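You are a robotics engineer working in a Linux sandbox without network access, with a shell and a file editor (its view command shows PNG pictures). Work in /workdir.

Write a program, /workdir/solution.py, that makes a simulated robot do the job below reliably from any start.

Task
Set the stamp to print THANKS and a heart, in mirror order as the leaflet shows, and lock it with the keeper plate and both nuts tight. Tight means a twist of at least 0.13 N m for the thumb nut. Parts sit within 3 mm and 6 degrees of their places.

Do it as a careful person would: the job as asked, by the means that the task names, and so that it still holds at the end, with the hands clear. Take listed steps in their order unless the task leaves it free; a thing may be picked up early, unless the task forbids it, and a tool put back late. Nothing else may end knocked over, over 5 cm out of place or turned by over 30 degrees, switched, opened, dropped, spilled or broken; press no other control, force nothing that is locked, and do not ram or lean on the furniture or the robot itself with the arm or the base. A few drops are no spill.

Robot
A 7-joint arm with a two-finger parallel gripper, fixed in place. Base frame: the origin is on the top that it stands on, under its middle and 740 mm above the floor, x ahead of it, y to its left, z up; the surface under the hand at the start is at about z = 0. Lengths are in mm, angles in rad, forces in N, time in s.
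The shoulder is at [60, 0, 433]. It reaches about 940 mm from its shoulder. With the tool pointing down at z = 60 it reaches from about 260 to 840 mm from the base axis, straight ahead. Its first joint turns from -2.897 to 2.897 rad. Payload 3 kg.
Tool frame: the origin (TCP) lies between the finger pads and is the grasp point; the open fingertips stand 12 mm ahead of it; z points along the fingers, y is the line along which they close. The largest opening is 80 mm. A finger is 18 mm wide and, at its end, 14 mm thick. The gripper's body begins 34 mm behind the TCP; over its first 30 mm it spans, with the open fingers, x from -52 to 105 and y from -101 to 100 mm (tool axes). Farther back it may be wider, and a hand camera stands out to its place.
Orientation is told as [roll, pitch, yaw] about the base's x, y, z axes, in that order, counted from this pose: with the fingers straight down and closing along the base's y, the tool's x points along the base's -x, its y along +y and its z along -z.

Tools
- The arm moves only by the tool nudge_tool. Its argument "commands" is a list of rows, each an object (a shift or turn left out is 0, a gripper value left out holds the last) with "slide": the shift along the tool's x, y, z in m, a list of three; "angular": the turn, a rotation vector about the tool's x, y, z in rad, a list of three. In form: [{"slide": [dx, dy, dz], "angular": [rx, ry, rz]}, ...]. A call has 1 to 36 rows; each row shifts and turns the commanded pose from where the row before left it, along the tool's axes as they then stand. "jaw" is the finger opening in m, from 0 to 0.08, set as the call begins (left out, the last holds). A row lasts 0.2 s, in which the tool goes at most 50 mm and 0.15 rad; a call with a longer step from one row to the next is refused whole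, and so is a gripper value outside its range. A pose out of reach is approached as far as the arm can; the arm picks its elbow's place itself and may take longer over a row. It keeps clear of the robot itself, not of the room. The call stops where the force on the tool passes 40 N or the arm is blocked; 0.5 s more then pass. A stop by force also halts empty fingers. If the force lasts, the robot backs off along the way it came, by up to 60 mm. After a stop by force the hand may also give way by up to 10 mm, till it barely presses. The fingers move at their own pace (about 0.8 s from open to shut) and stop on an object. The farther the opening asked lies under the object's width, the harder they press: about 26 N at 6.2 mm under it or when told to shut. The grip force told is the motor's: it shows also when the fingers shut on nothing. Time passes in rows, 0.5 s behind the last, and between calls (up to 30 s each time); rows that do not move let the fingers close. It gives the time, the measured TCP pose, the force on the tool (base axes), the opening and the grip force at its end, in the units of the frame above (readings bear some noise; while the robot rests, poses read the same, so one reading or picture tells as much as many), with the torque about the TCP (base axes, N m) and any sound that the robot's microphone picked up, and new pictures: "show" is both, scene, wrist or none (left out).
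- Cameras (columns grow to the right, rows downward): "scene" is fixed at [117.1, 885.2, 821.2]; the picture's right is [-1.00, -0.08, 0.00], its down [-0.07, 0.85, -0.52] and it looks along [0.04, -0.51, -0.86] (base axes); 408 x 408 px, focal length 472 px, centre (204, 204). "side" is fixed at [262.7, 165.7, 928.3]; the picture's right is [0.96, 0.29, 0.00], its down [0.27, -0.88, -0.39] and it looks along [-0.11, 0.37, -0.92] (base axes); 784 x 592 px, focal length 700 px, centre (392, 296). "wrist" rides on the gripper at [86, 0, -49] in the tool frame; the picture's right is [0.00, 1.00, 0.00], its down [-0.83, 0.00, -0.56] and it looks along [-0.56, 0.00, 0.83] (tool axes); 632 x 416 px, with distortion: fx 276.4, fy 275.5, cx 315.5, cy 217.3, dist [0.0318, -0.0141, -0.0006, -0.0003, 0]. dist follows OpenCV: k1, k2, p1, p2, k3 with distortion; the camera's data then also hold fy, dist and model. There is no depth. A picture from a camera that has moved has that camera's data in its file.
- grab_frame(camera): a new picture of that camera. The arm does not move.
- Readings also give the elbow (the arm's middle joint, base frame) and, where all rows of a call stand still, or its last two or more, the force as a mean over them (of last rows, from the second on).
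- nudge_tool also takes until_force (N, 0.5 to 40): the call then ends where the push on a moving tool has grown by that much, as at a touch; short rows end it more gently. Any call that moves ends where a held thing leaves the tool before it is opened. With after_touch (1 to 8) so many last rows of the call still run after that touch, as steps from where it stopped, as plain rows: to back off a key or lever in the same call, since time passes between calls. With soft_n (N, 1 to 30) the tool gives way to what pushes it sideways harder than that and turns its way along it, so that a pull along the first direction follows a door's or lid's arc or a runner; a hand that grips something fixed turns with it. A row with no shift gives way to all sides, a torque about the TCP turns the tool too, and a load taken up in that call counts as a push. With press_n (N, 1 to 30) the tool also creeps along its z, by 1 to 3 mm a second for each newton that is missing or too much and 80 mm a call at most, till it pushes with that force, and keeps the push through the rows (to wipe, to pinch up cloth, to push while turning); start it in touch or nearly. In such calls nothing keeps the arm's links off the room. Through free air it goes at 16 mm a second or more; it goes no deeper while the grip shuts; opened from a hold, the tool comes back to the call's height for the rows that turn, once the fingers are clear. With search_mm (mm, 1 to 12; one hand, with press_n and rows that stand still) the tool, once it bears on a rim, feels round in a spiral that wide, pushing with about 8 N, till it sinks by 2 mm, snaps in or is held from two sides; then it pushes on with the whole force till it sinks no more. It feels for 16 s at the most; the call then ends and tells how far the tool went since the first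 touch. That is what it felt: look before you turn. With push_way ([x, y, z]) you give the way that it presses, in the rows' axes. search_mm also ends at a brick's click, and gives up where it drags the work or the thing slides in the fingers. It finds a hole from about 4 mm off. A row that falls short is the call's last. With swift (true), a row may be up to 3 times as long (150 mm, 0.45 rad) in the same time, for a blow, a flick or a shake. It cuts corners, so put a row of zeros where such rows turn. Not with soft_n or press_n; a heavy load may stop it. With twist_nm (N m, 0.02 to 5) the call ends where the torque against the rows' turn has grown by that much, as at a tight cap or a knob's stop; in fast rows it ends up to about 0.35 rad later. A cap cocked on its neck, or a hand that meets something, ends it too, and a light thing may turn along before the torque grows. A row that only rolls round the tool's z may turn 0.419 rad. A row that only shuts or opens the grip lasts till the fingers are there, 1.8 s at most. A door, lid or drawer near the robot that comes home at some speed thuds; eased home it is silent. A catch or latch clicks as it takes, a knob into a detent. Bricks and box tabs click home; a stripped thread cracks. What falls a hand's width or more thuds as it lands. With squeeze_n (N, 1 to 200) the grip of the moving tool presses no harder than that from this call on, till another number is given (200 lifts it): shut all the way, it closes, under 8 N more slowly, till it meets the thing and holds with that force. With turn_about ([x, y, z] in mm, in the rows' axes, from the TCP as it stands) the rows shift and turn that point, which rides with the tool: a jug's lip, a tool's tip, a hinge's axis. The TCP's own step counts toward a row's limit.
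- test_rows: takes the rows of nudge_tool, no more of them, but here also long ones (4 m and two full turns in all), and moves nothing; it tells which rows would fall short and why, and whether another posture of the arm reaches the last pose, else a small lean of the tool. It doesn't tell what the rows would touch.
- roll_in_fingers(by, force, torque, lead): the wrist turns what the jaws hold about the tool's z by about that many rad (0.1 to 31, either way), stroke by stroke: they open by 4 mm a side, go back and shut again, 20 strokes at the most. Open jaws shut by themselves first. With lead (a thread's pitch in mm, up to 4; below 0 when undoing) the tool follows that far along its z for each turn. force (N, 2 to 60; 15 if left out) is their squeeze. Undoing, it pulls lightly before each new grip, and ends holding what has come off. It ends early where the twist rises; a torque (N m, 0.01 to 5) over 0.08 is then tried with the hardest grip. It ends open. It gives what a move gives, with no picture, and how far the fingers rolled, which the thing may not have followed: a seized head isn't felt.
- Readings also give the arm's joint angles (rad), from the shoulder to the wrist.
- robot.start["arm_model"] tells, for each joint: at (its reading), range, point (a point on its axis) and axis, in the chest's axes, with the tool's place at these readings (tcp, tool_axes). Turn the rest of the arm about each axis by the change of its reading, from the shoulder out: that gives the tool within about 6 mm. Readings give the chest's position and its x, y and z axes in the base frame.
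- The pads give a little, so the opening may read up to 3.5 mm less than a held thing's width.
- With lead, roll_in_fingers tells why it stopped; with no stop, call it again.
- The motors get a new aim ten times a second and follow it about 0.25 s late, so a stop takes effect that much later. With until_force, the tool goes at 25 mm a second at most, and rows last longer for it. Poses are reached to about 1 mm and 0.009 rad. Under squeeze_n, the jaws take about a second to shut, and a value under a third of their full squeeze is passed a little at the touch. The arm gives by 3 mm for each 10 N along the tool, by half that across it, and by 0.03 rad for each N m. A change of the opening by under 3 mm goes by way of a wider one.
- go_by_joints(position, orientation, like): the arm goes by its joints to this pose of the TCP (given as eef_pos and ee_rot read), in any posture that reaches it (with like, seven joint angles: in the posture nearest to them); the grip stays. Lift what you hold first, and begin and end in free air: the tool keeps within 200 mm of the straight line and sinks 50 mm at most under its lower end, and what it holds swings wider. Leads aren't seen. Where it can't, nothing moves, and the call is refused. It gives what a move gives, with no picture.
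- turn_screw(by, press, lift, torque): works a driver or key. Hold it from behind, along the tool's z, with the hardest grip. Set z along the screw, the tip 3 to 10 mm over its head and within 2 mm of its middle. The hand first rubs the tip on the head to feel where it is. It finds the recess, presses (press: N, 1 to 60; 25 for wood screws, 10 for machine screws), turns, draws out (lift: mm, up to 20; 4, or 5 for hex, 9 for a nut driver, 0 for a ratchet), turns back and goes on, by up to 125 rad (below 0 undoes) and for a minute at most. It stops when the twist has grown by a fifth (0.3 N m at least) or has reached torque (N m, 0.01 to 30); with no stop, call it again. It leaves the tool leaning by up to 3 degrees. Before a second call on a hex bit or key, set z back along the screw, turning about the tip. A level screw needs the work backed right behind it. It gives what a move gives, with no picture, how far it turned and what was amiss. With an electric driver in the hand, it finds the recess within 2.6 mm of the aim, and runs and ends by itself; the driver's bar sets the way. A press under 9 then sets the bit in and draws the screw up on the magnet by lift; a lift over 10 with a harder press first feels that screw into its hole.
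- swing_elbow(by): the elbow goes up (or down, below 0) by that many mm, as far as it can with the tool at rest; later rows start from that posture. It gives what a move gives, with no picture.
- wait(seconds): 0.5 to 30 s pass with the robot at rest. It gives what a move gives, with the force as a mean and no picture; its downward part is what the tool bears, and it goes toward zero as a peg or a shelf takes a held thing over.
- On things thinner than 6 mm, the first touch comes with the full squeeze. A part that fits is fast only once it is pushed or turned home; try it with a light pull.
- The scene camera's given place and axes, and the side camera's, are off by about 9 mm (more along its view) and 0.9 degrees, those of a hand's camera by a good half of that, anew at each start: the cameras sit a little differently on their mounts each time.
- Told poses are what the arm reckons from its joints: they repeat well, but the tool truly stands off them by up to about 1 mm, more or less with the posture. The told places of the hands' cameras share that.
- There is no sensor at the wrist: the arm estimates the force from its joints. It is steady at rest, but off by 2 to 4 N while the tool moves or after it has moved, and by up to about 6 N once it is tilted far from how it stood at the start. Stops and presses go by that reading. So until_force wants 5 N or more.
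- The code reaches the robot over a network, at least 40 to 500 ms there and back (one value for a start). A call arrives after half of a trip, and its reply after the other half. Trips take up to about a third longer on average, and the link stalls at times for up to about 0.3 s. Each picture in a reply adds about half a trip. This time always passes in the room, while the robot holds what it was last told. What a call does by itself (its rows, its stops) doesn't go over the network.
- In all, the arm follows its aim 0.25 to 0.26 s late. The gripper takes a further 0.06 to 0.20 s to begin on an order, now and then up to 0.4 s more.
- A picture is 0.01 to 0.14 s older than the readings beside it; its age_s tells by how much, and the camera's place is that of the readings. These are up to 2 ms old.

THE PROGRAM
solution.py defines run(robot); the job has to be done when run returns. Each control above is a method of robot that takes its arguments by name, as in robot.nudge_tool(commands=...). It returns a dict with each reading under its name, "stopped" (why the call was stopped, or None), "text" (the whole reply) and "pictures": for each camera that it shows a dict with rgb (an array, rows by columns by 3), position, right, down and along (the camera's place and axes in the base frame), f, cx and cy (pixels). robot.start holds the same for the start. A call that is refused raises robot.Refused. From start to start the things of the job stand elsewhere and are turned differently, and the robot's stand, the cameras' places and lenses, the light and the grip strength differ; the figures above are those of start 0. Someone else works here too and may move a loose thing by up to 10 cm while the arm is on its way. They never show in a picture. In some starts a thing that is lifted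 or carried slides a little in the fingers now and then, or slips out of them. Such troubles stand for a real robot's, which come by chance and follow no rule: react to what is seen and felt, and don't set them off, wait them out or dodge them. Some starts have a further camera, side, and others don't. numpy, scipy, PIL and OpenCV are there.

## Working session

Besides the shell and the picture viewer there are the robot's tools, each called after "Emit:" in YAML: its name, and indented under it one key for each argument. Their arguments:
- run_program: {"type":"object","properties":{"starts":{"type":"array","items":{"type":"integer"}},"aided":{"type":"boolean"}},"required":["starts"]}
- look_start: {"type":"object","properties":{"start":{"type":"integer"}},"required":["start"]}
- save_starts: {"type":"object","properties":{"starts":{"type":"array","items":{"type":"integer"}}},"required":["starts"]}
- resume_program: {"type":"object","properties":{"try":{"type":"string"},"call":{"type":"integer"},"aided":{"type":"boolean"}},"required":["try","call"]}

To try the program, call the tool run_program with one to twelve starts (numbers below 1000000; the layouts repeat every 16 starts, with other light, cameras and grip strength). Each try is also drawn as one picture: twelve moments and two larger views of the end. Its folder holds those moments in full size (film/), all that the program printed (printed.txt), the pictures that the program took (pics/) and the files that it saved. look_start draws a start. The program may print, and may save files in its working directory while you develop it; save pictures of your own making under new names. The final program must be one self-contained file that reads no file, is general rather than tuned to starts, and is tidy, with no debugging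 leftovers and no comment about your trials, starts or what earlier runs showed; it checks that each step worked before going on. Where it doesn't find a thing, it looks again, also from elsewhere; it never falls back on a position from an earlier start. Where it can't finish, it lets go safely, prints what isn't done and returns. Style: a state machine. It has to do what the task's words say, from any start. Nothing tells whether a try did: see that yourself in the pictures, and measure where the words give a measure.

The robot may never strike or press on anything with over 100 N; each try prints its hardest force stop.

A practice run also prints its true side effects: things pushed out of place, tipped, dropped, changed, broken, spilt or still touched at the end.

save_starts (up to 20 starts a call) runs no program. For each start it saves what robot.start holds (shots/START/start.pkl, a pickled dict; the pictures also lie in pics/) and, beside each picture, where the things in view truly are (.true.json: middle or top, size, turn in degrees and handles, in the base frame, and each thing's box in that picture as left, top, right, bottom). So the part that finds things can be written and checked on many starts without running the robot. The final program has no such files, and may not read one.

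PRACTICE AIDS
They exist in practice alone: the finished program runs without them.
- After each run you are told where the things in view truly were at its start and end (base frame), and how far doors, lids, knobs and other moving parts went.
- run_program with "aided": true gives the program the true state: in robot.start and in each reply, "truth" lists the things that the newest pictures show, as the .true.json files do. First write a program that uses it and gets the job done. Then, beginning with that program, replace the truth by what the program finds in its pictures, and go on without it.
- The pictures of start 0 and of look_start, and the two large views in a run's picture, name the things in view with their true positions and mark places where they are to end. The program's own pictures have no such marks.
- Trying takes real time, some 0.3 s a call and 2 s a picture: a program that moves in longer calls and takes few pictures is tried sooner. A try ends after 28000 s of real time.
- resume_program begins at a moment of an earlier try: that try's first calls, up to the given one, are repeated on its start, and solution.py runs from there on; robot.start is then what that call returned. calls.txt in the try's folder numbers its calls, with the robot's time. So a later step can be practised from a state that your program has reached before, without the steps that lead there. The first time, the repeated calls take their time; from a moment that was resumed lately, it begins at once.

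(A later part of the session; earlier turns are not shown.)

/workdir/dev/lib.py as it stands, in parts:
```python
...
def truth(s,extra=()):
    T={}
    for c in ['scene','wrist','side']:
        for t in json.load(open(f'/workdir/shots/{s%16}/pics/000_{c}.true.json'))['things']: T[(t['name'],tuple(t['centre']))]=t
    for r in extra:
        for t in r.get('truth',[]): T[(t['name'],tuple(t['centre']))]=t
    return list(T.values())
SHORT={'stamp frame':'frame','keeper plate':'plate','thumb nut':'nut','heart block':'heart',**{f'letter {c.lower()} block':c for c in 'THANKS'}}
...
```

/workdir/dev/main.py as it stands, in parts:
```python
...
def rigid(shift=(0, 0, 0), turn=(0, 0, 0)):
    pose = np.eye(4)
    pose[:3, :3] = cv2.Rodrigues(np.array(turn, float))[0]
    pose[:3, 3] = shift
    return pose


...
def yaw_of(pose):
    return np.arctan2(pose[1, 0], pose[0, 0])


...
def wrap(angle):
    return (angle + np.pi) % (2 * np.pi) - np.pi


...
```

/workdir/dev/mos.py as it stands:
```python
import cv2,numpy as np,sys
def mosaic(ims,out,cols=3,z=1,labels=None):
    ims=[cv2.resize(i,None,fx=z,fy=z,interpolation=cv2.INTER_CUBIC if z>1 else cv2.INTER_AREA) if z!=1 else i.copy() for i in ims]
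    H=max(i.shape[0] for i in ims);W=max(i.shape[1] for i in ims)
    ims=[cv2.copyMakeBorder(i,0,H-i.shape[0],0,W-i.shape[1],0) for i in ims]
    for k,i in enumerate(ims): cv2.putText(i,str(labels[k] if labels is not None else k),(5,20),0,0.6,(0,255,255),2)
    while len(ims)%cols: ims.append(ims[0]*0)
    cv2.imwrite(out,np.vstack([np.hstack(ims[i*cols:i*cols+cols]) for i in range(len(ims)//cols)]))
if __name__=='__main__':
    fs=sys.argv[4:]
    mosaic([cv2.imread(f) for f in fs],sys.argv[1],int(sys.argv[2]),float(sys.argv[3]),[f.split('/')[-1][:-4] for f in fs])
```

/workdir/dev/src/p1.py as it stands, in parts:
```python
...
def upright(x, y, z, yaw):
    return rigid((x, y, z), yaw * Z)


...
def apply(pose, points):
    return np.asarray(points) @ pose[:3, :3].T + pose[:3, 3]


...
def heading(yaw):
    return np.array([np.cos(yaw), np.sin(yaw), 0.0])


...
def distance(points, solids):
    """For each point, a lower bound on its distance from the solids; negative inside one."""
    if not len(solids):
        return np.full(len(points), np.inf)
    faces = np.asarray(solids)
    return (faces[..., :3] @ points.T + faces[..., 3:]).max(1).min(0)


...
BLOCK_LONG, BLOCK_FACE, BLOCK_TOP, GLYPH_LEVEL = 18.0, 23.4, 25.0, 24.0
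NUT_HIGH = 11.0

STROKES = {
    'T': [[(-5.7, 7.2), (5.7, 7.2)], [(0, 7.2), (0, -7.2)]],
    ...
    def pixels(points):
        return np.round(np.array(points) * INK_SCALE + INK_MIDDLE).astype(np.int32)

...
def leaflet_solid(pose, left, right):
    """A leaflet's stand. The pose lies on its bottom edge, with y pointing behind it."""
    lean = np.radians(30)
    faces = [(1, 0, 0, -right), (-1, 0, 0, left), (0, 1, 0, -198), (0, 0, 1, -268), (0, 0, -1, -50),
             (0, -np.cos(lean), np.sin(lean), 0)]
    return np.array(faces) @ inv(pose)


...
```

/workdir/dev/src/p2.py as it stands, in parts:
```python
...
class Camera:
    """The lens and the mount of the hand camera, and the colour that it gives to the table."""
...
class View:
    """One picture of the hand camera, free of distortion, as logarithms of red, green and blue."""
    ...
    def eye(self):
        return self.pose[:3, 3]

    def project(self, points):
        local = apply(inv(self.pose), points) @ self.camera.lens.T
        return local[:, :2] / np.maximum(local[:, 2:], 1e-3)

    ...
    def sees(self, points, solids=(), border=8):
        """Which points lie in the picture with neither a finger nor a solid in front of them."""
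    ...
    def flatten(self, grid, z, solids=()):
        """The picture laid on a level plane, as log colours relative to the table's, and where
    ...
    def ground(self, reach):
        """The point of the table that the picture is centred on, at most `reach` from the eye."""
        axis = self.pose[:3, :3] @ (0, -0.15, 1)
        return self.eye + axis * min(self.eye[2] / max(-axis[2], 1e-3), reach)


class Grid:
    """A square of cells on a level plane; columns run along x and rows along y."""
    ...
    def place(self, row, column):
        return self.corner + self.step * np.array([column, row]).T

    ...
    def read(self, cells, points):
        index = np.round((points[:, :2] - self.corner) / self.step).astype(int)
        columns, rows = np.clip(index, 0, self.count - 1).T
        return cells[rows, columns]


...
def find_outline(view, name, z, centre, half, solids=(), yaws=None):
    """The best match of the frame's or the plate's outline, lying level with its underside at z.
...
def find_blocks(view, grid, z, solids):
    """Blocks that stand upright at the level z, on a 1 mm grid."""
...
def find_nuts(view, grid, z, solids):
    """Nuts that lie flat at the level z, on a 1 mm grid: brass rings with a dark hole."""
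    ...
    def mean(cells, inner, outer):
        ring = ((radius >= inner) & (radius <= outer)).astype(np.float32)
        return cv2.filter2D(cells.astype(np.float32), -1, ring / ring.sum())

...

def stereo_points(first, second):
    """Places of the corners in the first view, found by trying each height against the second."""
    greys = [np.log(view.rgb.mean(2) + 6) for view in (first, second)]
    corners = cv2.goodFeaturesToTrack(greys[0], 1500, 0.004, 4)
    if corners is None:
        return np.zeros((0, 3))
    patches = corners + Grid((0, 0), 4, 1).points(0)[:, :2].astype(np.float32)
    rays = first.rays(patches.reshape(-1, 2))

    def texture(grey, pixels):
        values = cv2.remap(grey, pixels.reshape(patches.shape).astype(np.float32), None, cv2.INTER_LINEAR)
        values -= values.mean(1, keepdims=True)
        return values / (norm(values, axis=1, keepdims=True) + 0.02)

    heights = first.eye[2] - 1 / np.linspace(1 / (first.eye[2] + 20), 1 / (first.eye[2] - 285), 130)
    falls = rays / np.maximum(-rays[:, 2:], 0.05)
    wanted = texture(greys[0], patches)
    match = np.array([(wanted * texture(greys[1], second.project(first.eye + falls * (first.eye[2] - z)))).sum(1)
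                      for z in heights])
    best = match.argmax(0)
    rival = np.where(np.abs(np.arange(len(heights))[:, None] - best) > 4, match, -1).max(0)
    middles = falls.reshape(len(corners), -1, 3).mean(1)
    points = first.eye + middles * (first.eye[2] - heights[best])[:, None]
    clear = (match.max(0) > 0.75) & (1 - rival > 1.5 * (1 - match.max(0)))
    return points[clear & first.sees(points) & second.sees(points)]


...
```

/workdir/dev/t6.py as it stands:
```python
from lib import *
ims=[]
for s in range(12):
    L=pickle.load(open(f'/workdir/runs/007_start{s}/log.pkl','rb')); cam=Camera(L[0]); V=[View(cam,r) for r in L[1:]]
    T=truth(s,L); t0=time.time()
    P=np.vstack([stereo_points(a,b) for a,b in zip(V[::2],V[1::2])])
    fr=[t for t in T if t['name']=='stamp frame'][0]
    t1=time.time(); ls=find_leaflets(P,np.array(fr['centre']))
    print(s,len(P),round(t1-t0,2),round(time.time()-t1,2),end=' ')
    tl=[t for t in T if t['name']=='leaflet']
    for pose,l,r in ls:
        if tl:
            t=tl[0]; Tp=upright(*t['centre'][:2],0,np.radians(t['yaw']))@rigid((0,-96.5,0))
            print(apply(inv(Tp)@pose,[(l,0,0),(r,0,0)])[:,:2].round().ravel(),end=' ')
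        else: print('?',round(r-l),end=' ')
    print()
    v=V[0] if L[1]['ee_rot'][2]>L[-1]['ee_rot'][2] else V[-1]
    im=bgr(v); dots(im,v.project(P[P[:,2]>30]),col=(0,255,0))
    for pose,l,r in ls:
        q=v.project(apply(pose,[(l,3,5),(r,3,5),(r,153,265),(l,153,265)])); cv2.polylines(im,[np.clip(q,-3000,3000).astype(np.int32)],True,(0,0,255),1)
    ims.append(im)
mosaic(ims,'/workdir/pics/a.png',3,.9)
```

View /workdir/pics/a.png

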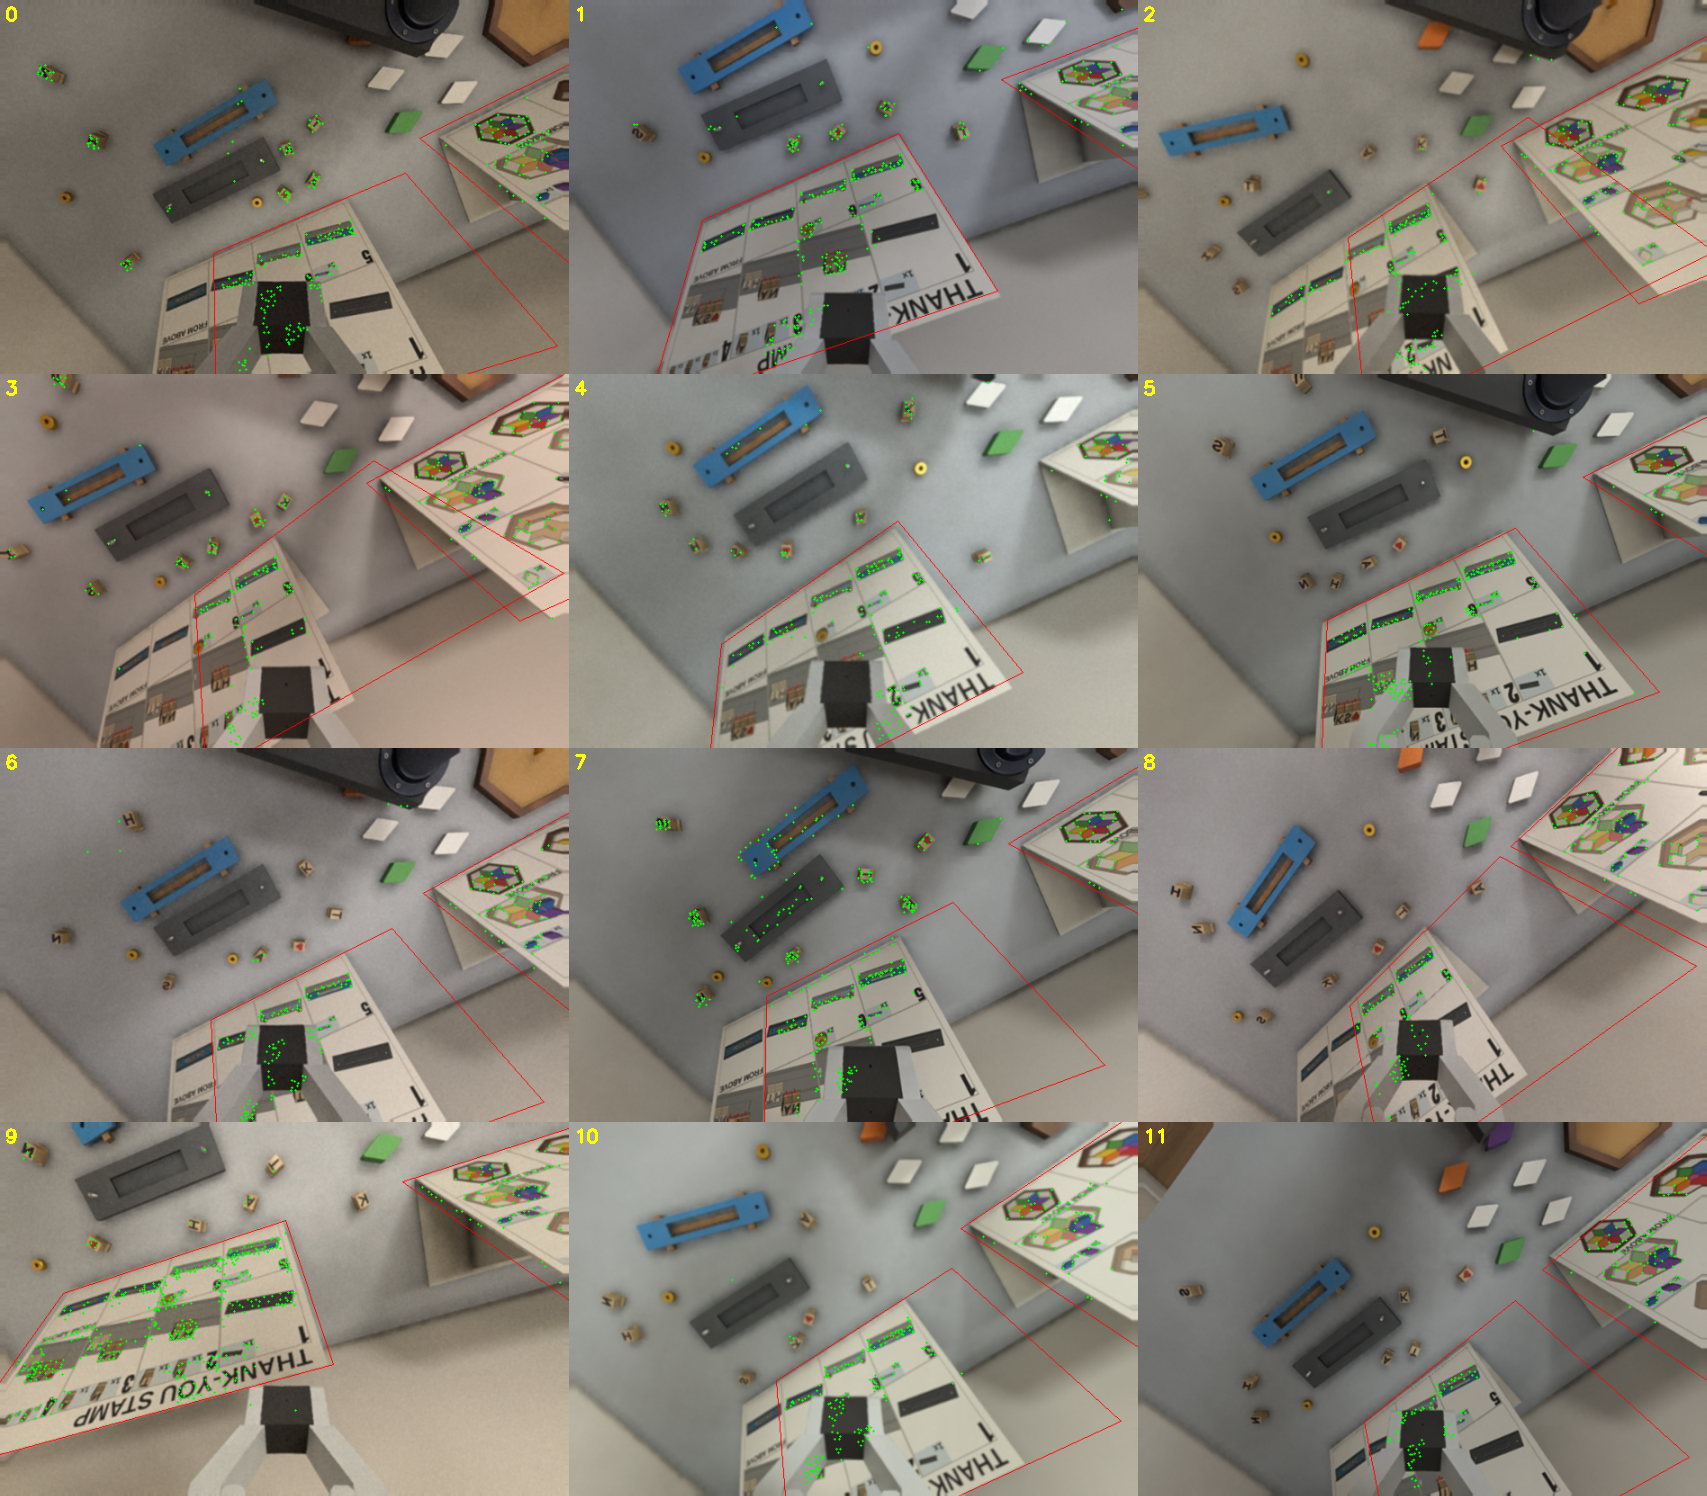

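```bash
cd /workdir; python3 - <<'E'
s=open('dev/src/p2.py').read()
a=s.index('def stereo_points')
new='''def stereo_points(first, second, normal):
    """Places of the corners in the first view, found by trying each height against the second.
    The surface round each corner is taken to have the given normal."""
    greys = [np.log(view.rgb.mean(2) + 6) for view in (first, second)]
    corners = cv2.goodFeaturesToTrack(greys[0], 1500, 0.002, 4)
    if corners is None:
        return np.zeros((0, 3))
    patches = corners + Grid((0, 0), 4, 1).points(0)[:, :2].astype(np.float32)
    middles = first.rays(corners[:, 0])
    middles /= np.maximum(-middles[:, 2:], 0.05)
    rays = first.rays(patches.reshape(-1, 2)).reshape(len(corners), -1, 3)
    rays = (rays * ((middles @ normal)[:, None] / np.minimum(rays @ normal, -0.05))[..., None]).reshape(-1, 3)

    def texture(grey, pixels):
        values = cv2.remap(grey, pixels.reshape(patches.shape).astype(np.float32), None, cv2.INTER_LINEAR)
        values -= values.mean(1, keepdims=True)
        return values / (norm(values, axis=1, keepdims=True) + 0.02)

    drops = 1 / np.linspace(1 / (first.eye[2] + 20), 1 / (first.eye[2] - 285), 130)
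    wanted = texture(greys[0], patches)
    match = np.array([(wanted * texture(greys[1], second.project(first.eye + drop * rays))).sum(1)
                      for drop in drops])
    best = match.argmax(0)
    rival = np.where(np.abs(np.arange(len(drops))[:, None] - best) > 4, match, -1).max(0)
    points = first.eye + middles * drops[best][:, None]
    clear = (match.max(0) > 0.7) & (1 - rival > 1.3 * (1 - match.max(0)))
    return points[clear & first.sees(points) & second.sees(points)]


def best_sheet(points):
    """The plane leaning back like a leaflet that most points lie on: its pose and those points."""
    def gaps(sheet, points):
        return points @ heading(sheet[0] + np.pi / 2) - np.tan(LEAFLET_LEAN) * (points[:, 2] - 5) - sheet[1]

    most = 0
    for yaw in np.arange(0, 2 * np.pi, 0.02):
        feet = np.sort(gaps((yaw, 0), points))
        counts = np.searchsorted(feet, feet + 8) - np.arange(len(feet))
        if counts.max() > most:
            most, sheet = counts.max(), (yaw, feet[counts.argmax()] + 4)
    for _ in range(3):
        along = points @ heading(sheet[0])
        order = np.sort(along[np.abs(gaps(sheet, points)) < 5])
        run = max(np.split(order, np.nonzero(np.diff(order) > 90)[0] + 1), key=len)
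        on = (np.abs(gaps(sheet, points)) < 5) & (along >= run[0]) & (along <= run[-1])
        sheet = least_squares(gaps, sheet, loss='soft_l1', args=(points[on],)).x
    foot = heading(sheet[0] + np.pi / 2) * (sheet[1] - 5 * np.tan(LEAFLET_LEAN))
    return upright(*foot, sheet[0]), on


def find_leaflets(pairs):
    """The leaflets in pairs of views, as (pose, left end, right end)."""
    def raised_points(normal):
        points = np.vstack([stereo_points(*pair, normal) for pair in pairs])
        return points[(points[:, 2] > 40) & (points[:, 2] < 280)]

    def in_sight(pose, x):
        points = apply(pose, [(x, z * np.tan(LEAFLET_LEAN), z) for z in range(30, 240, 20)])
        return np.any([a.sees(points) & b.sees(points) for a, b in pairs], axis=0).sum()

    points, found = raised_points(Z), []
    if len(points) >= 20:
        points = raised_points(best_sheet(points)[0][:3, :3] @ (0, -np.cos(LEAFLET_LEAN), np.sin(LEAFLET_LEAN)))
    while len(points) >= 20:
        pose, on = best_sheet(points)
        if on.sum() < 20:
            break
        along = np.sort(apply(inv(pose), points[on])[:, 0])
        left, right = along[1] - 12, along[-2] + 12
        if in_sight(pose, left - 30) > in_sight(pose, right + 30):
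            right = max(right, left + LEAFLET_WIDTH)
        else:
            left = min(left, right - LEAFLET_WIDTH)
        if np.ptp(points[on, 2]) > 30:
            found.append((pose, left, right))
        points = points[~on & (distance(points, [leaflet_solid(pose, left, right)]) > 20)]
    return found


'''
s=s[:a]+new
open('dev/src/p2.py','w').write(s)
s=open('dev/src/p1.py').read()
s=s.replace("NUT_HIGH = 11.0\n","NUT_HIGH = 11.0\nLEAFLET_WIDTH, LEAFLET_LEAN = 420.0, np.radians(30)\n")
s=s.replace("""    lean = np.radians(30)
    faces = [(1""","    faces = [(1").replace("(0, -np.cos(lean), np.sin(lean), 0)]","(0, -np.cos(LEAFLET_LEAN), np.sin(LEAFLET_LEAN), 0)]")
open('dev/src/p1.py','w').write(s)
s=open('dev/t6.py').read()
s=s.replace("    P=np.vstack([stereo_points(a,b) for a,b in zip(V[::2],V[1::2])])\n","    pairs=list(zip(V[::2],V[1::2]))\n").replace("find_leaflets(P,np.array(fr['centre']))","find_leaflets(pairs); P=np.vstack([stereo_points(a,b,ls[0][0][:3,:3]@(0,-.866,.5)) for a,b in pairs])").replace("P[:,2]>30","P[:,2]>40")
s=s.replace("    tl=[t","    pickle.dump(ls,open(f'/workdir/dev/leaf{s}.pkl','wb'))\n    tl=[t")
open('dev/t6.py','w').write(s)
E
python3 dev/t6.py
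```

```text
0 893 0.0 4.8 [-807.  -64. -387.  -47.] [-204.    3.  215.  -18.] 
1 780 0.0 2.0 [-211.    1.  209.   -3.] [-826.    2. -406.   -8.] 
2 1069 0.0 3.76 [-788.   82. -372.   25.] [-226.    7.  224.   -7.] 
3 780 0.0 2.25 [-821.   73. -404.   21.] [-222.   -3.  198.    6.] 
4 926 0.0 3.12 [-219.  -10.  211.    8.] [-871.   48. -452.   22.] 
5 802 0.0 1.97 [-228.    7.  192.    2.] [-796.  -21. -376.  -19.] 
6 915 0.0 3.96 [-809.  -29. -389.  -30.] [-221.    0.  199.   -1.] 
7 688 0.0 1.8 [-217.   -5.  203.  -12.] [-874.  -82. -455.  -51.] 
8 781 0.0 2.08 [-838.   16. -418.    5.] [-205.    4.  215.    5.] 
9 1342 0.0 3.02 [-229.   -8.  227.   -7.] [-848.   -9. -428.   -8.] 
10 680 0.0 1.67 [-224.    0.  196.  -12.] [-777.  -49. -357.  -50.] 
11 668 0.0 1.67 [-830.  -32. -410.  -22.] [-196.   -3.  224.    4.] 
```

```bash
cd /workdir; cat > dev/t7.py <<'E'
from lib import *
for s in range(12):
    L=pickle.load(open(f'/workdir/runs/007_start{s}/log.pkl','rb')); cam=Camera(L[0]); V=[View(cam,r) for r in L[1:]]
    T=truth(s,L); ls=pickle.load(open(f'/workdir/dev/leaf{s}.pkl','rb')); S=[leaflet_solid(p@rigid((0,-10,0)),l-10,r+10) for p,l,r in ls]
    TT=[(SHORT[t['name']],np.array(t['centre'][:2]),np.radians(t['yaw'])) for t in T if t['name'] in SHORT]
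    t0=time.time(); out=[]
    for name,z in (('plate',12),('frame',0)):
        t=[t for t in TT if t[0]==name][0]; o=name+':'
        for v in V[::2]:
            sc,p=find_outline(v,name,z,v.ground(600),300,S)
            e=norm(p[:2,3]-t[1]); o+=f' {sc:.2f}/{e:.0f}/{np.degrees(wrap(2*(yaw_of(p)-t[2]))/2):.0f}'
        out.append(o)
    t1=time.time()
    pl=[t for t in TT if t[0]=='plate'][0]
    cs=[v.flatten(Grid(pl[1],200,4),0,S) for v in V]
    cam.table_colour=np.median(np.vstack([c[m] for c,m in cs]),0)
    print(s,*out,round(t1-t0,1),cam.table_colour)
    hits={i:[] for i,t in enumerate(TT) if t[0] not in('frame','plate')}; false=[]
    for v in V:
        g=Grid(v.ground(600),420,1)
        for th in find_blocks(v,g,0,S)+find_nuts(v,g,0,S):
            d=[norm(th.place[:2]-TT[i][1]) for i in hits]; i=list(hits)[np.argmin(d)]
            sc=f'{th.name[0]}{100*th.scores[th.name]:.0f}'
            if min(d)<22: hits[i].append(sc)
            else: false.append((sc,*th.place[:2].round().astype(int).tolist()))
    print('   ',' | '.join(TT[i][0]+':'+' '.join(h) for i,h in hits.items()),'FALSE',false,round(time.time()-t1,1))
E
python3 dev/t7.py
```

```text
0 plate: 0.82/2/0 0.73/5/0 0.70/6/0 frame: 0.86/3/-1 0.78/3/-1 0.68/13/1 5.1 [4.74 4.69 4.61]
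    T:T91 A60 A59 T92 A62 T93 A59 T92 A62 | H:H95 T64 A55 H90 T58 A57 H90 H88 A63 H88 T61 H91 T64 | A:A92 A57 T55 A90 A94 K62 A92 A61 | N:N94 A55 N92 A59 N92 A66 N89 A74 | K:K92 K91 K93 K57 K93 T63 T61 | S:S80 A64 S83 A60 T66 S88 T65 | heart:h95 A62 h95 A57 h96 A61 h96 A65 | nut:T63 n100 n100 A64 n100 T66 T56 n100 A65 T58 n91 | nut:T56 n100 T58 n100 T64 T61 T55 n100 T66 T62 n100 FALSE [('A69', 306, 594), ('T64', 30, 357), ('A63', 170, 682), ('A61', 120, 426), ('A60', 336, 379), ('A59', 105, 456), ('h59', -117, 198), ('T57', -97, 198), ('T57', -315, 134), ('T56', 70, 395), ('T56', 43, 370), ('A71', 104, 455), ('A66', 309, 591), ('T65', 30, 357), ('A63', 115, 433), ('T61', 65, 391), ('T58', 50, 376), ('A58', -393, 156), ('T57', 82, 407), ('T55', 325, 388), ('A64', 27, 353), ('A63', 110, 436), ('A60', 95, 422), ('T59', 38, 368), ('A58', 74, 402), ('A58', 51, 379), ('T57', 72, 379), ('T56', 54, 362), ('T56', 43, 350), ('T65', 41, 347), ('T64', 118, 423), ('A59', 96, 421), ('T58', 58, 363), ('A58', 57, 384), ('A58', 70, 396), ('A57', 83, 409), ('A57', 42, 369), ('T56', 74, 379), ('T55', 99, 404), ('T66', 156, 427), ('T64', 33, 346), ('A64', 46, 325), ('T63', 32, 317), ('T57', 121, 431), ('T67', 157, 427)] 1.3
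1 plate: 0.70/7/1 0.77/4/1 0.81/2/1 frame: 0.68/4/-1 0.79/3/-1 0.82/5/-1 5.0 [4.7  4.72 4.76]
    T:T61 T59 T90 T63 T57 T88 A65 T87 A59 | H:H89 A61 A67 H87 A67 T57 H92 A68 | A:A95 A62 A92 A63 A91 A90 | N:N85 N90 N91 A59 T57 N88 A60 N94 T62 | K:K91 A61 K92 T61 K88 T61 K56 K87 T61 K86 K88 | S:S88 A60 S89 A64 A57 S87 S88 A59 S87 A58 | heart:h95 A61 T56 h95 T59 h95 A61 T59 h95 A58 h92 A70 | nut:A65 T65 n100 T62 T55 n100 T66 n100 | nut:T63 T56 n100 T66 T57 n100 T55 n100 A61 n99 T68 n100 T66 n100 FALSE [('T64', 277, 184), ('T63', 429, 193), ('A61', 290, 221), ('T58', 318, 208), ('T58', 380, 212), ('A58', 403, 226), ('A56', 552, -104), ('T55', 302, 207), ('T66', 430, 193), ('T59', 362, 211), ('T59', 345, 210), ('A56', 590, -102), ('T56', 314, 208), ('T55', 378, 212), ('A64', 287, 224), ('A61', 401, 231), ('T59', 299, 211), ('T57', 372, 216), ('T56', 305, 226), ('T56', 391, 217), ('A66', 287, 223), ('T61', 371, 215), ('T61', 297, 210), ('T60', 398, 217), ('T58', 313, 211), ('T57', 348, 213), ('T57', 329, 212), ('T56', 388, 230), ('T65', 287, 226), ('T64', 315, 228), ('A63', 407, 251), ('A60', 398, 231), ('T60', 331, 229), ('T60', 376, 231), ('T58', 347, 230), ('T58', 266, 248), ('T57', 422, 79), ('A57', -171, 320), ('A56', 321, 213), ('T63', 411, 257), ('T62', 256, 240), ('T60', 287, 227), ('H59', 351, 226), ('T58', 326, 230), ('A58', 398, 231), ('T55', 307, 228)] 1.2
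2 plate: 0.46/68/0 0.80/4/0 0.64/0/0 frame: 0.87/7/-1 0.67/188/-21 0.82/5/-1 5.0 [4.82 4.79 4.73]
    T:T83 T85 T77 T60 A64 T77 A62 T56 T78 T64 | H:H79 H83 H80 A62 | A:A89 A59 A88 A86 A84 T57 A91 K58 A91 K61 | N:N75 A73 | K:K78 K75 A61 K87 T58 K84 T59 A56 K90 A62 | S:S77 | heart:h91 A62 h91 T57 A56 h95 A63 h94 A61 | nut:T59 n98 A55 n95 T56 n100 n100 T56 n63 | nut:T55 n88 A56 n94 T60 T61 n80 T65 n83 FALSE [('h66', -30, 234), ('T66', -238, 185), ('T66', 270, 592), ('h65', -13, 239), ('T65', 291, 720), ('A64', 236, 443), ('T63', 243, 776), ('T60', -254, 189), ('A60', 231, 535), ('A60', 339, 485), ('A59', -280, 194), ('T59', 336, 516), ('T57', 250, 452), ('T56', 272, 464), ('T55', -44, 216), ('T55', 318, 487), ('A70', 330, 515), ('A64', 269, 592), ('A63', 199, 446), ('T63', -232, 183), ('A63', 288, 715), ('A60', 235, 443), ('N57', 225, 537), ('A57', 270, 461), ('T57', -254, 190), ('A56', 223, 779), ('T55', 241, 775), ('A55', -284, 197), ('A61', 238, 445), ('A58', 343, 490), ('A56', 283, 458), ('T68', -1, 237), ('T67', -4, 219), ('A62', 238, 445), ('A60', 342, 487), ('T59', -22, 240), ('T59', 326, 477), ('A59', 279, 467), ('T58', 450, 613), ('T56', 312, 485), ('T56', 308, 467), ('T64', 246, 407), ('A64', 340, 497), ('T63', 317, 708), ('T60', 286, 452), ('T58', 370, 473), ('T58', 301, 460), ('T57', 248, 449), ('A57', 287, 470), ('T56', 342, 481), ('T56', 321, 470), ('A62', 245, 447), ('T62', 308, 465), ('T60', 247, 409), ('T60', 332, 478), ('A58', 342, 499), ('A56', 309, 483), ('T55', 285, 453)] 1.2
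3 plate: 0.78/3/-1 0.78/1/-1 0.57/32/-1 frame: 0.76/2/0 0.83/0/0 0.79/1/0 5.0 [4.9  4.81 4.76]
    T:T90 T63 K56 T92 A62 T86 A58 T87 T69 T87 A58 T88 | H:H86 T66 | A:A90 A61 A57 A91 A59 A87 A64 T69 T61 A89 T57 A57 A91 T58 T57 | N:N88 A58 N91 A60 N92 N92 A62 N91 A60 H58 | K:K91 A60 T56 K91 A61 T59 K89 K89 A66 | S:S80 A62 S85 A60 S89 S87 T60 | heart:h96 T60 h95 T64 h96 T59 h94 A65 h95 | nut:T64 n100 T57 n100 T58 T56 n100 T64 T55 n100 A69 T56 n92 A71 | nut:A66 T56 n100 A63 T58 n100 T61 n88 A68 n92 T65 T59 n93 FALSE [('A65', 331, 505), ('T63', 224, 414), ('T56', 217, 444), ('T66', 225, 415), ('T61', 345, 512), ('T59', 217, 445), ('A62', 214, 455), ('A62', 311, 517), ('T60', 253, 469), ('T57', 295, 503), ('T57', 267, 499), ('T56', 231, 452), ('h65', -1, 238), ('A63', 212, 453), ('A62', 309, 515), ('h58', -4, 222), ('T58', 276, 487), ('T57', 228, 449), ('T56', 293, 519), ('T55', 241, 459), ('A70', 295, 546), ('A67', 176, 450), ('h65', -9, 238), ('T63', -27, 235), ('A62', 309, 516), ('T62', -43, 214), ('T62', -282, 192), ('T59', -244, 182), ('T59', -1, 218), ('T58', -266, 188), ('T56', 227, 467), ('A56', 213, 454), ('A74', 176, 450), ('A73', 295, 546), ('T60', -285, 194), ('A60', 309, 519), ('T59', 229, 469), ('A58', 213, 454), ('T56', 266, 499), ('T56', -249, 186), ('T56', 245, 482)] 1.3
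4 plate: 0.72/4/0 0.79/2/0 0.81/5/0 frame: 0.80/6/0 0.81/3/0 0.84/4/0 4.9 [4.91 4.93 4.92]
    T:A64 A65 T78 A61 T80 A64 T55 | H:H79 A65 T55 H80 A64 H79 A64 H82 T56 H84 A55 | A:A91 A60 A87 A57 A86 T58 A83 A87 | N:N75 A64 N79 A60 T58 N78 N79 T61 N84 T63 N84 | K:T59 K88 T58 T56 K83 T60 K86 K58 | S:S78 T64 A57 S80 A62 S74 A65 T60 T57 S81 A57 S79 T60 | heart:h92 h93 A60 h91 T58 h90 T62 h91 h92 | nut:T65 n100 T67 T59 n99 n65 n69 | nut:A56 n99 A55 n98 T62 n100 T61 n99 T66 n99 T65 T56 n100 FALSE [('A66', 80, 327), ('T62', 52, 518), ('T62', 95, 290), ('A60', 157, 406), ('T57', 110, 337), ('T57', 134, 363), ('T56', 161, 390), ('A56', 458, 300), ('T55', 98, 325), ('A66', 80, 328), ('T60', 126, 354), ('A57', 156, 406), ('T57', 96, 324), ('T56', 150, 379), ('T56', 114, 342), ('A56', 483, 329), ('A66', 78, 331), ('A64', 165, 403), ('T59', 94, 330), ('T57', 133, 369), ('T57', 117, 373), ('T56', 146, 403), ('A56', 107, 343), ('T55', 149, 387), ('T65', 88, 324), ('A63', 165, 403), ('T59', 127, 363), ('T57', 104, 360), ('T56', 138, 375), ('T65', 78, 336), ('T59', -419, 124), ('A58', 147, 436), ('A57', 155, 413), ('T56', 105, 364), ('T56', -341, 104), ('T55', 89, 348), ('A66', 147, 436), ('T63', 77, 336), ('A61', 155, 415), ('T60', 102, 363), ('T57', 47, 338), ('T55', 88, 349)] 1.2
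5 plate: 0.80/12/-1 0.78/8/-1 0.75/6/-1 frame: 0.82/10/0 0.82/5/0 0.68/126/2 5.0 [4.78 4.78 4.76]
    T:T90 A64 T94 A58 T91 A58 | H:H89 H92 H89 T62 H89 T66 H93 H90 | A:A92 A92 A92 A59 T56 A90 T56 A92 A61 A58 A93 A58 T57 | N:N92 N90 N91 A67 A59 N88 N91 A60 | K:K92 K92 K94 T65 K95 T57 | S:S88 S88 S90 S91 S91 S90 | heart:h93 A57 h93 h97 A60 T56 h96 T58 T58 h97 A63 | nut:n100 n100 T64 n100 | nut:n100 n100 n100 T60 n100 T65 T58 n100 T65 n100 FALSE [('T68', 183, 493), ('A68', 179, 407), ('A63', 105, 312), ('T62', 138, 345), ('A62', -390, 96), ('A60', 64, 538), ('T59', 183, 384), ('T59', 132, 554), ('K58', 72, 308), ('T57', 122, 330), ('T56', 166, 371), ('A56', 17, 482), ('A55', 170, 248), ('A74', 179, 409), ('T68', 183, 498), ('A64', 186, 390), ('T61', 276, 368), ('T61', 61, 547), ('T59', 112, 325), ('K58', 71, 311), ('A57', 111, 307), ('T57', 129, 341), ('T56', 142, 353), ('A56', 15, 485), ('A65', 122, 307), ('A61', 195, 392), ('T58', 121, 325), ('A56', 137, 339), ('T56', 182, 381), ('A56', 190, 260), ('A66', 122, 306), ('A64', 195, 390), ('T58', 180, 359), ('A57', 454, 262), ('T57', 120, 323), ('T56', 160, 360), ('T56', 139, 321), ('T64', 136, 279), ('T63', 101, 543), ('T63', 246, 380), ('T61', 162, 332), ('T59', 176, 345), ('A59', 124, 316), ('T59', 145, 316), ('A59', 156, 556), ('T58', 191, 358), ('T57', 212, 378), ('A56', 486, 278), ('T65', 248, 381), ('A65', 125, 317), ('T63', 154, 324), ('T62', 142, 313), ('T60', 169, 338), ('A60', 104, 547), ('T60', 212, 377), ('T58', 182, 350), ('T57', 194, 361), ('A57', 514, 304)] 1.2
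6 plate: 0.80/4/-1 0.74/4/-1 0.77/8/-1 frame: 0.84/2/-1 0.83/6/-1 0.66/23/-1 5.0 [4.81 4.78 4.76]
    T:T88 A64 T86 A64 T91 T90 T59 T55 | H:H90 A60 H92 A62 H89 H85 H88 A63 H90 A59 | A:A89 A62 A90 A56 A91 A60 T56 A88 T61 | N:N90 T63 A74 A55 A61 N87 T56 N87 | K:K86 K87 A57 K92 K91 A59 | S:S81 A59 S84 A66 S80 A59 S80 S79 | heart:h93 h93 A60 h95 h96 | nut:T60 n99 T57 n100 T62 A58 n100 T66 n99 T57 n100 T56 n100 | nut:T67 n100 T65 n100 T64 n99 T57 n98 T56 n100 FALSE [('A63', 86, 386), ('A62', 166, 465), ('T62', -305, 147), ('A59', 160, 486), ('T59', -380, 167), ('T58', 113, 414), ('A57', 112, 393), ('A57', -99, 209), ('T56', -328, 155), ('T56', 153, 454), ('A56', 135, 434), ('A68', 158, 487), ('A62', 86, 388), ('T61', 106, 411), ('T60', 127, 432), ('A60', -380, 170), ('A57', 173, 461), ('T55', 153, 457), ('T68', 102, 379), ('A64', 169, 465), ('A62', -88, 480), ('A60', -59, 344), ('N59', -130, 403), ('T59', 122, 397), ('A59', 130, 426), ('T58', 168, 444), ('T56', 143, 440), ('T55', 147, 423), ('T55', 104, 401), ('A66', 169, 463), ('T66', 102, 377), ('A62', -88, 478), ('T60', 134, 408), ('T59', 117, 391), ('A58', 156, 450), ('T57', 132, 428), ('T57', 148, 422), ('T56', 172, 446), ('T67', 113, 345), ('A64', 214, 563), ('T64', 219, 451), ('A64', 35, 523), ('A63', 344, 566), ('T63', 143, 597), ('A59', -17, 494), ('T59', 100, 371), ('T57', 140, 615), ('A57', 177, 457), ('A66', 37, 528), ('T66', 221, 454), ('A66', 115, 354), ('T65', 213, 566), ('T61', 101, 374), ('A61', 346, 571), ('T60', 145, 605), ('T59', 221, 580), ('T58', 105, 340), ('A56', 178, 460)] 1.3
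7 plate: 0.81/6/0 0.55/7/0 0.39/33/0 frame: 0.84/6/0 0.71/9/0 0.70/6/0 5.1 [4.77 4.78 4.76]
    T:T90 A63 T89 A61 T93 K59 T90 T60 T56 | H:H89 H89 A60 A56 | A:A94 T57 A94 A60 A94 A63 A93 A61 T57 T59 A56 T59 A58 | N:N92 T61 N92 A58 N90 N90 A58 N94 T56 N92 A62 | K:K92 A63 K94 T59 K92 A59 K93 A58 | S:S92 A55 S91 A59 S91 S89 S94 A58 T55 S94 A59 | heart:h94 h96 A60 h96 T63 T60 K58 | nut:T68 T56 n100 T65 n100 T65 n100 T62 T57 n86 A62 T57 n78 A62 T58 T57 n70 | nut:n100 n100 T70 A65 T57 n100 T63 T61 T59 n100 FALSE [('T68', 194, 609), ('T65', 37, 271), ('A62', 111, 376), ('T62', 114, 351), ('A61', 228, 498), ('T58', 92, 329), ('T56', 215, 661), ('T56', 79, 315), ('A70', 229, 499), ('T68', 195, 610), ('T66', 37, 271), ('A63', 117, 352), ('T62', 102, 340), ('T61', 86, 323), ('T61', 55, 290), ('T60', 8, 274), ('A58', 111, 375), ('A58', 214, 655), ('A56', 74, 307), ('A64', 113, 355), ('A59', 61, 301), ('A59', 49, 288), ('T57', 66, 285), ('A57', 84, 325), ('T56', 81, 301), ('A56', 506, 301), ('A65', 42, 262), ('A59', 124, 347), ('T58', 34, 276), ('T58', 113, 335), ('A57', 77, 319), ('A57', 54, 295), ('A57', 485, 274), ('A56', 93, 336), ('T56', 80, 301), ('T56', 59, 279), ('A92', 54, 555), ('H76', 225, 679), ('T65', 159, 353), ('T55', 122, 356), ('A91', 52, 554), ('H87', 224, 680), ('T65', 160, 355)] 1.3
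8 plate: 0.79/9/0 0.71/3/0 0.81/3/0 frame: 0.63/134/10 0.57/122/10 0.87/5/0 5.1 [5.01 4.98 4.98]
    T:T90 T90 T88 T84 | H:H88 H89 H87 T67 H89 H93 | A:A93 A93 A92 A59 A91 A60 | N:N83 N86 N87 N89 | K:K86 T58 A65 T59 K87 A61 | S:S85 S88 | heart:h95 h94 A61 h94 A57 | nut:n100 n55 n68 n100 T57 n100 | nut:n93 n98 FALSE [('A69', 630, 102), ('A67', 825, 220), ('T66', 383, 172), ('T66', 255, -174), ('A64', 511, 123), ('T62', 487, 87), ('T62', 367, 172), ('A59', 619, 131), ('A59', 784, 253), ('T59', 646, 106), ('A58', 718, 69), ('T57', 784, 278), ('T56', 704, 79), ('T55', 683, 9), ('T68', 303, -185), ('A66', 829, 219), ('A66', 382, 167), ('T66', 687, 10), ('T65', 500, 87), ('A65', 634, 101), ('A62', 513, 122), ('A57', 787, 253), ('T57', 708, 78), ('K56', 650, 102), ('T56', 838, 238), ('T55', 310, -164), ('A65', 322, 386), ('A64', 625, 132), ('A64', 514, 136), ('T61', 447, 323), ('A60', 638, 314), ('T58', 549, 125), ('T58', 515, 333), ('T57', 613, 143), ('T57', 534, 138), ('T57', 431, 316), ('T56', 577, 127), ('T55', 557, 139), ('T55', 605, 129), ('h69', 258, 151), ('h65', 274, 161), ('A63', 319, 383), ('A63', 512, 134), ('T61', 233, 152), ('A60', 510, 332), ('T59', 545, 123), ('T59', 426, 314), ('T58', 445, 321), ('T57', 607, 128), ('T56', 528, 136), ('T56', 573, 125), ('T56', 553, 138), ('T69', 672, 47), ('T66', 86, 269), ('A66', 224, 183), ('A65', 270, 181), ('A65', 254, 190), ('A65', 626, 170), ('T63', 61, 314), ('T62', 483, 164), ('A62', 510, 130), ('A61', 621, 139), ('T61', 530, 145), ('T60', 263, 160), ('T60', 76, 288), ('T60', 52, 328), ('T58', 581, 149), ('T56', 565, 148), ('T56', 546, 146), ('A72', 627, 172), ('h69', 268, 181), ('h67', 253, 189), ('T66', 673, 49), ('T63', 484, 165), ('A61', 709, 103), ('A59', 511, 143), ('H59', 573, 145), ('T58', 557, 149), ('A57', 620,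 140), ('T56', 602, 152)] 1.3
9 plate: 0.64/5/0 0.58/3/-2 0.53/6/-2 frame: 0.85/5/0 0.83/6/0 0.86/8/0 5.0 [5.05 5.02 4.96]
    T:T89 K62 T90 A63 T88 A57 T87 A62 | H:H88 A67 H90 A58 H84 A69 H86 A68 H87 A58 H87 | A:A94 A57 A91 T61 A93 A56 T55 A92 A92 | N:N88 T56 N87 N88 N90 N93 N92 A60 | K:K91 T62 T57 K90 T63 K93 A60 T55 | S:S89 A55 S90 A67 S91 K60 T56 | heart:h94 A61 h95 T60 T56 h93 h93 h94 h96 | nut:T63 T56 n100 T64 n95 | nut:T55 n95 T57 n100 n100 n56 FALSE [('A65', 194, -218), ('A64', 358, -557), ('A63', 212, -330), ('T61', 197, -323), ('T59', 181, -228), ('T58', 189, -276), ('T58', 154, -208), ('T57', 184, -244), ('T56', 193, -297), ('T64', 365, -553), ('A61', 214, -330), ('T61', 196, -309), ('T60', 190, -274), ('T59', 193, -293), ('T58', 186, -249), ('T66', 367, -550), ('A64', 222, -448), ('T60', 198, -229), ('T60', 241, -348), ('A57', 213, -329), ('A55', 207, -295), ('A55', 204, -275), ('A65', 182, -216), ('A64', 214, -450), ('T59', 372, -424), ('T59', 208, -296), ('A59', 201, -331), ('T58', 201, -254), ('T57', 205, -277), ('T56', 211, -316), ('T55', 196, -228), ('A70', 231, -331), ('A63', 386, 262), ('A62', 371, -422), ('T60', 230, -348), ('T58', 211, -453), ('A56', 210, -329), ('A69', 233, -332), ('A67', 380, -544), ('A64', 374, -424), ('T62', 233, -350)] 1.2
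10 plate: 0.80/4/-2 0.76/3/-2 0.73/8/0 frame: 0.85/3/-1 0.84/5/-1 0.68/165/-17 4.3 [5.07 5.08 5.05]
    T:T79 T80 A60 T88 T84 | H:T58 H83 H76 H77 | A:A87 A89 A61 A57 A88 A84 A87 | N:N77 N81 N79 N76 N77 T57 | K:K79 A60 K79 K80 A62 T58 K78 A57 T57 | S:S69 S70 A57 T55 | heart:h92 h91 A56 h92 T63 T58 h92 T63 | nut:T60 n99 T64 n100 T58 T55 n100 n60 | nut:T56 n85 T55 n87 n78 T61 n82 T66 T58 n95 FALSE [('A67', 597, 172), ('T64', -52, 341), ('T64', 171, 183), ('A63', 510, 89), ('T63', 417, 141), ('A59', 533, 113), ('T59', 502, 106), ('T58', 433, 135), ('T57', 454, 126), ('T55', 157, 191), ('A55', 692, 120), ('A70', 532, 116), ('A65', 600, 176), ('A60', 516, 100), ('A60', 415, 143), ('T59', 399, 175), ('A58', 682, 127), ('T58', 470, 122), ('T57', 446, 132), ('T56', 487, 115), ('T55', 502, 108), ('T62', 417, 125), ('A59', 338, 205), ('T59', 314, 352), ('A56', 522, 93), ('T55', 432, 132), ('T55', 438, 115), ('A65', 418, 135), ('N59', 311, 352), ('A59', 519, 92), ('T58', 495, 104), ('T57', 455, 121), ('A63', 420, 126), ('A63', 432, 324), ('T62', 391, 100), ('T62', 614, 140), ('A61', 332, 192), ('A58', 521, 83), ('T58', 321, 68), ('A64', 418, 127), ('A63', 733, 148), ('T63', 393, 100), ('A60', 433, 323), ('A59', 521, 86), ('A55', 644, -160)] 1.0
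11 plate: 0.79/9/0 0.70/7/0 0.79/8/0 frame: 0.83/7/-1 0.68/8/-1 0.69/129/1 4.0 [4.77 4.77 4.77]
    T:A59 T57 T87 A63 T89 T89 A56 | H:T56 H90 H87 H89 | A:A93 A92 T61 A91 T63 | N:N81 | K:K88 K90 K91 A56 K90 T57 | S:S82 S86 S86 A59 S87 A63 S89 A61 | heart:h95 A63 h94 h97 h96 A57 | nut:n100 n100 n100 n100 n100 | nut:T56 n100 FALSE [('T71', 87, 444), ('T66', 37, 322), ('T66', 734, 243), ('T64', 205, 243), ('T64', 1, 386), ('T62', 15, 362), ('T62', 28, 340), ('A61', 601, 188), ('A60', 491, 195), ('A60', 217, 213), ('A59', 71, 447), ('A58', 671, 60), ('A58', 223, 236), ('T57', 503, 207), ('T57', -52, 447), ('T56', 614, 224), ('A73', 298, 362), ('T73', 88, 447), ('T66', 698, 346), ('A65', 228, 236), ('T64', 208, 246), ('T64', 739, 247), ('A63', 602, 191), ('T62', 785, 311), ('T61', 619, 225), ('A61', 222, 218), ('T60', 470, 235), ('A59', 493, 198), ('A59', 72, 450), ('T58', 669, 59), ('T58', 519, 210), ('A56', 367, 206), ('T55', 347, 212), ('A63', 610, 191), ('T61', 456, 383), ('T60', 526, 373), ('T60', 541, 181), ('A59', 501, 198), ('A59', 302, 354), ('T59', 567, 180), ('T58', 509, 184), ('T57', 600, 178), ('T56', 584, 179), ('A56', 470, 392), ('h72', 214, 203), ('h71', 234, 215), ('T67', 453, 383), ('A62', 498, 198), ('T60', 527, 182), ('T60', 579, 179), ('A58', 302, 348), ('T56', 506, 184), ('T55', 563, 180), ('A66', 616, 146), ('T65', 357, 165), ('T65', 819, 265), ('T64', 471, 151), ('T64', 752, 199), ('T61', 400, 276), ('T60', 632, 142), ('T58', 371, 173), ('A58', 799, 270), ('T57', 737, 207), ('T68', 752, 197), ('T66', 633, 141), ('T66', 822, 265), ('T64', 473, 151), ('A62', 802, 270), ('T61', 371, 168), ('T58', 405, 278), ('A57', 499, 182)] 1.0
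```

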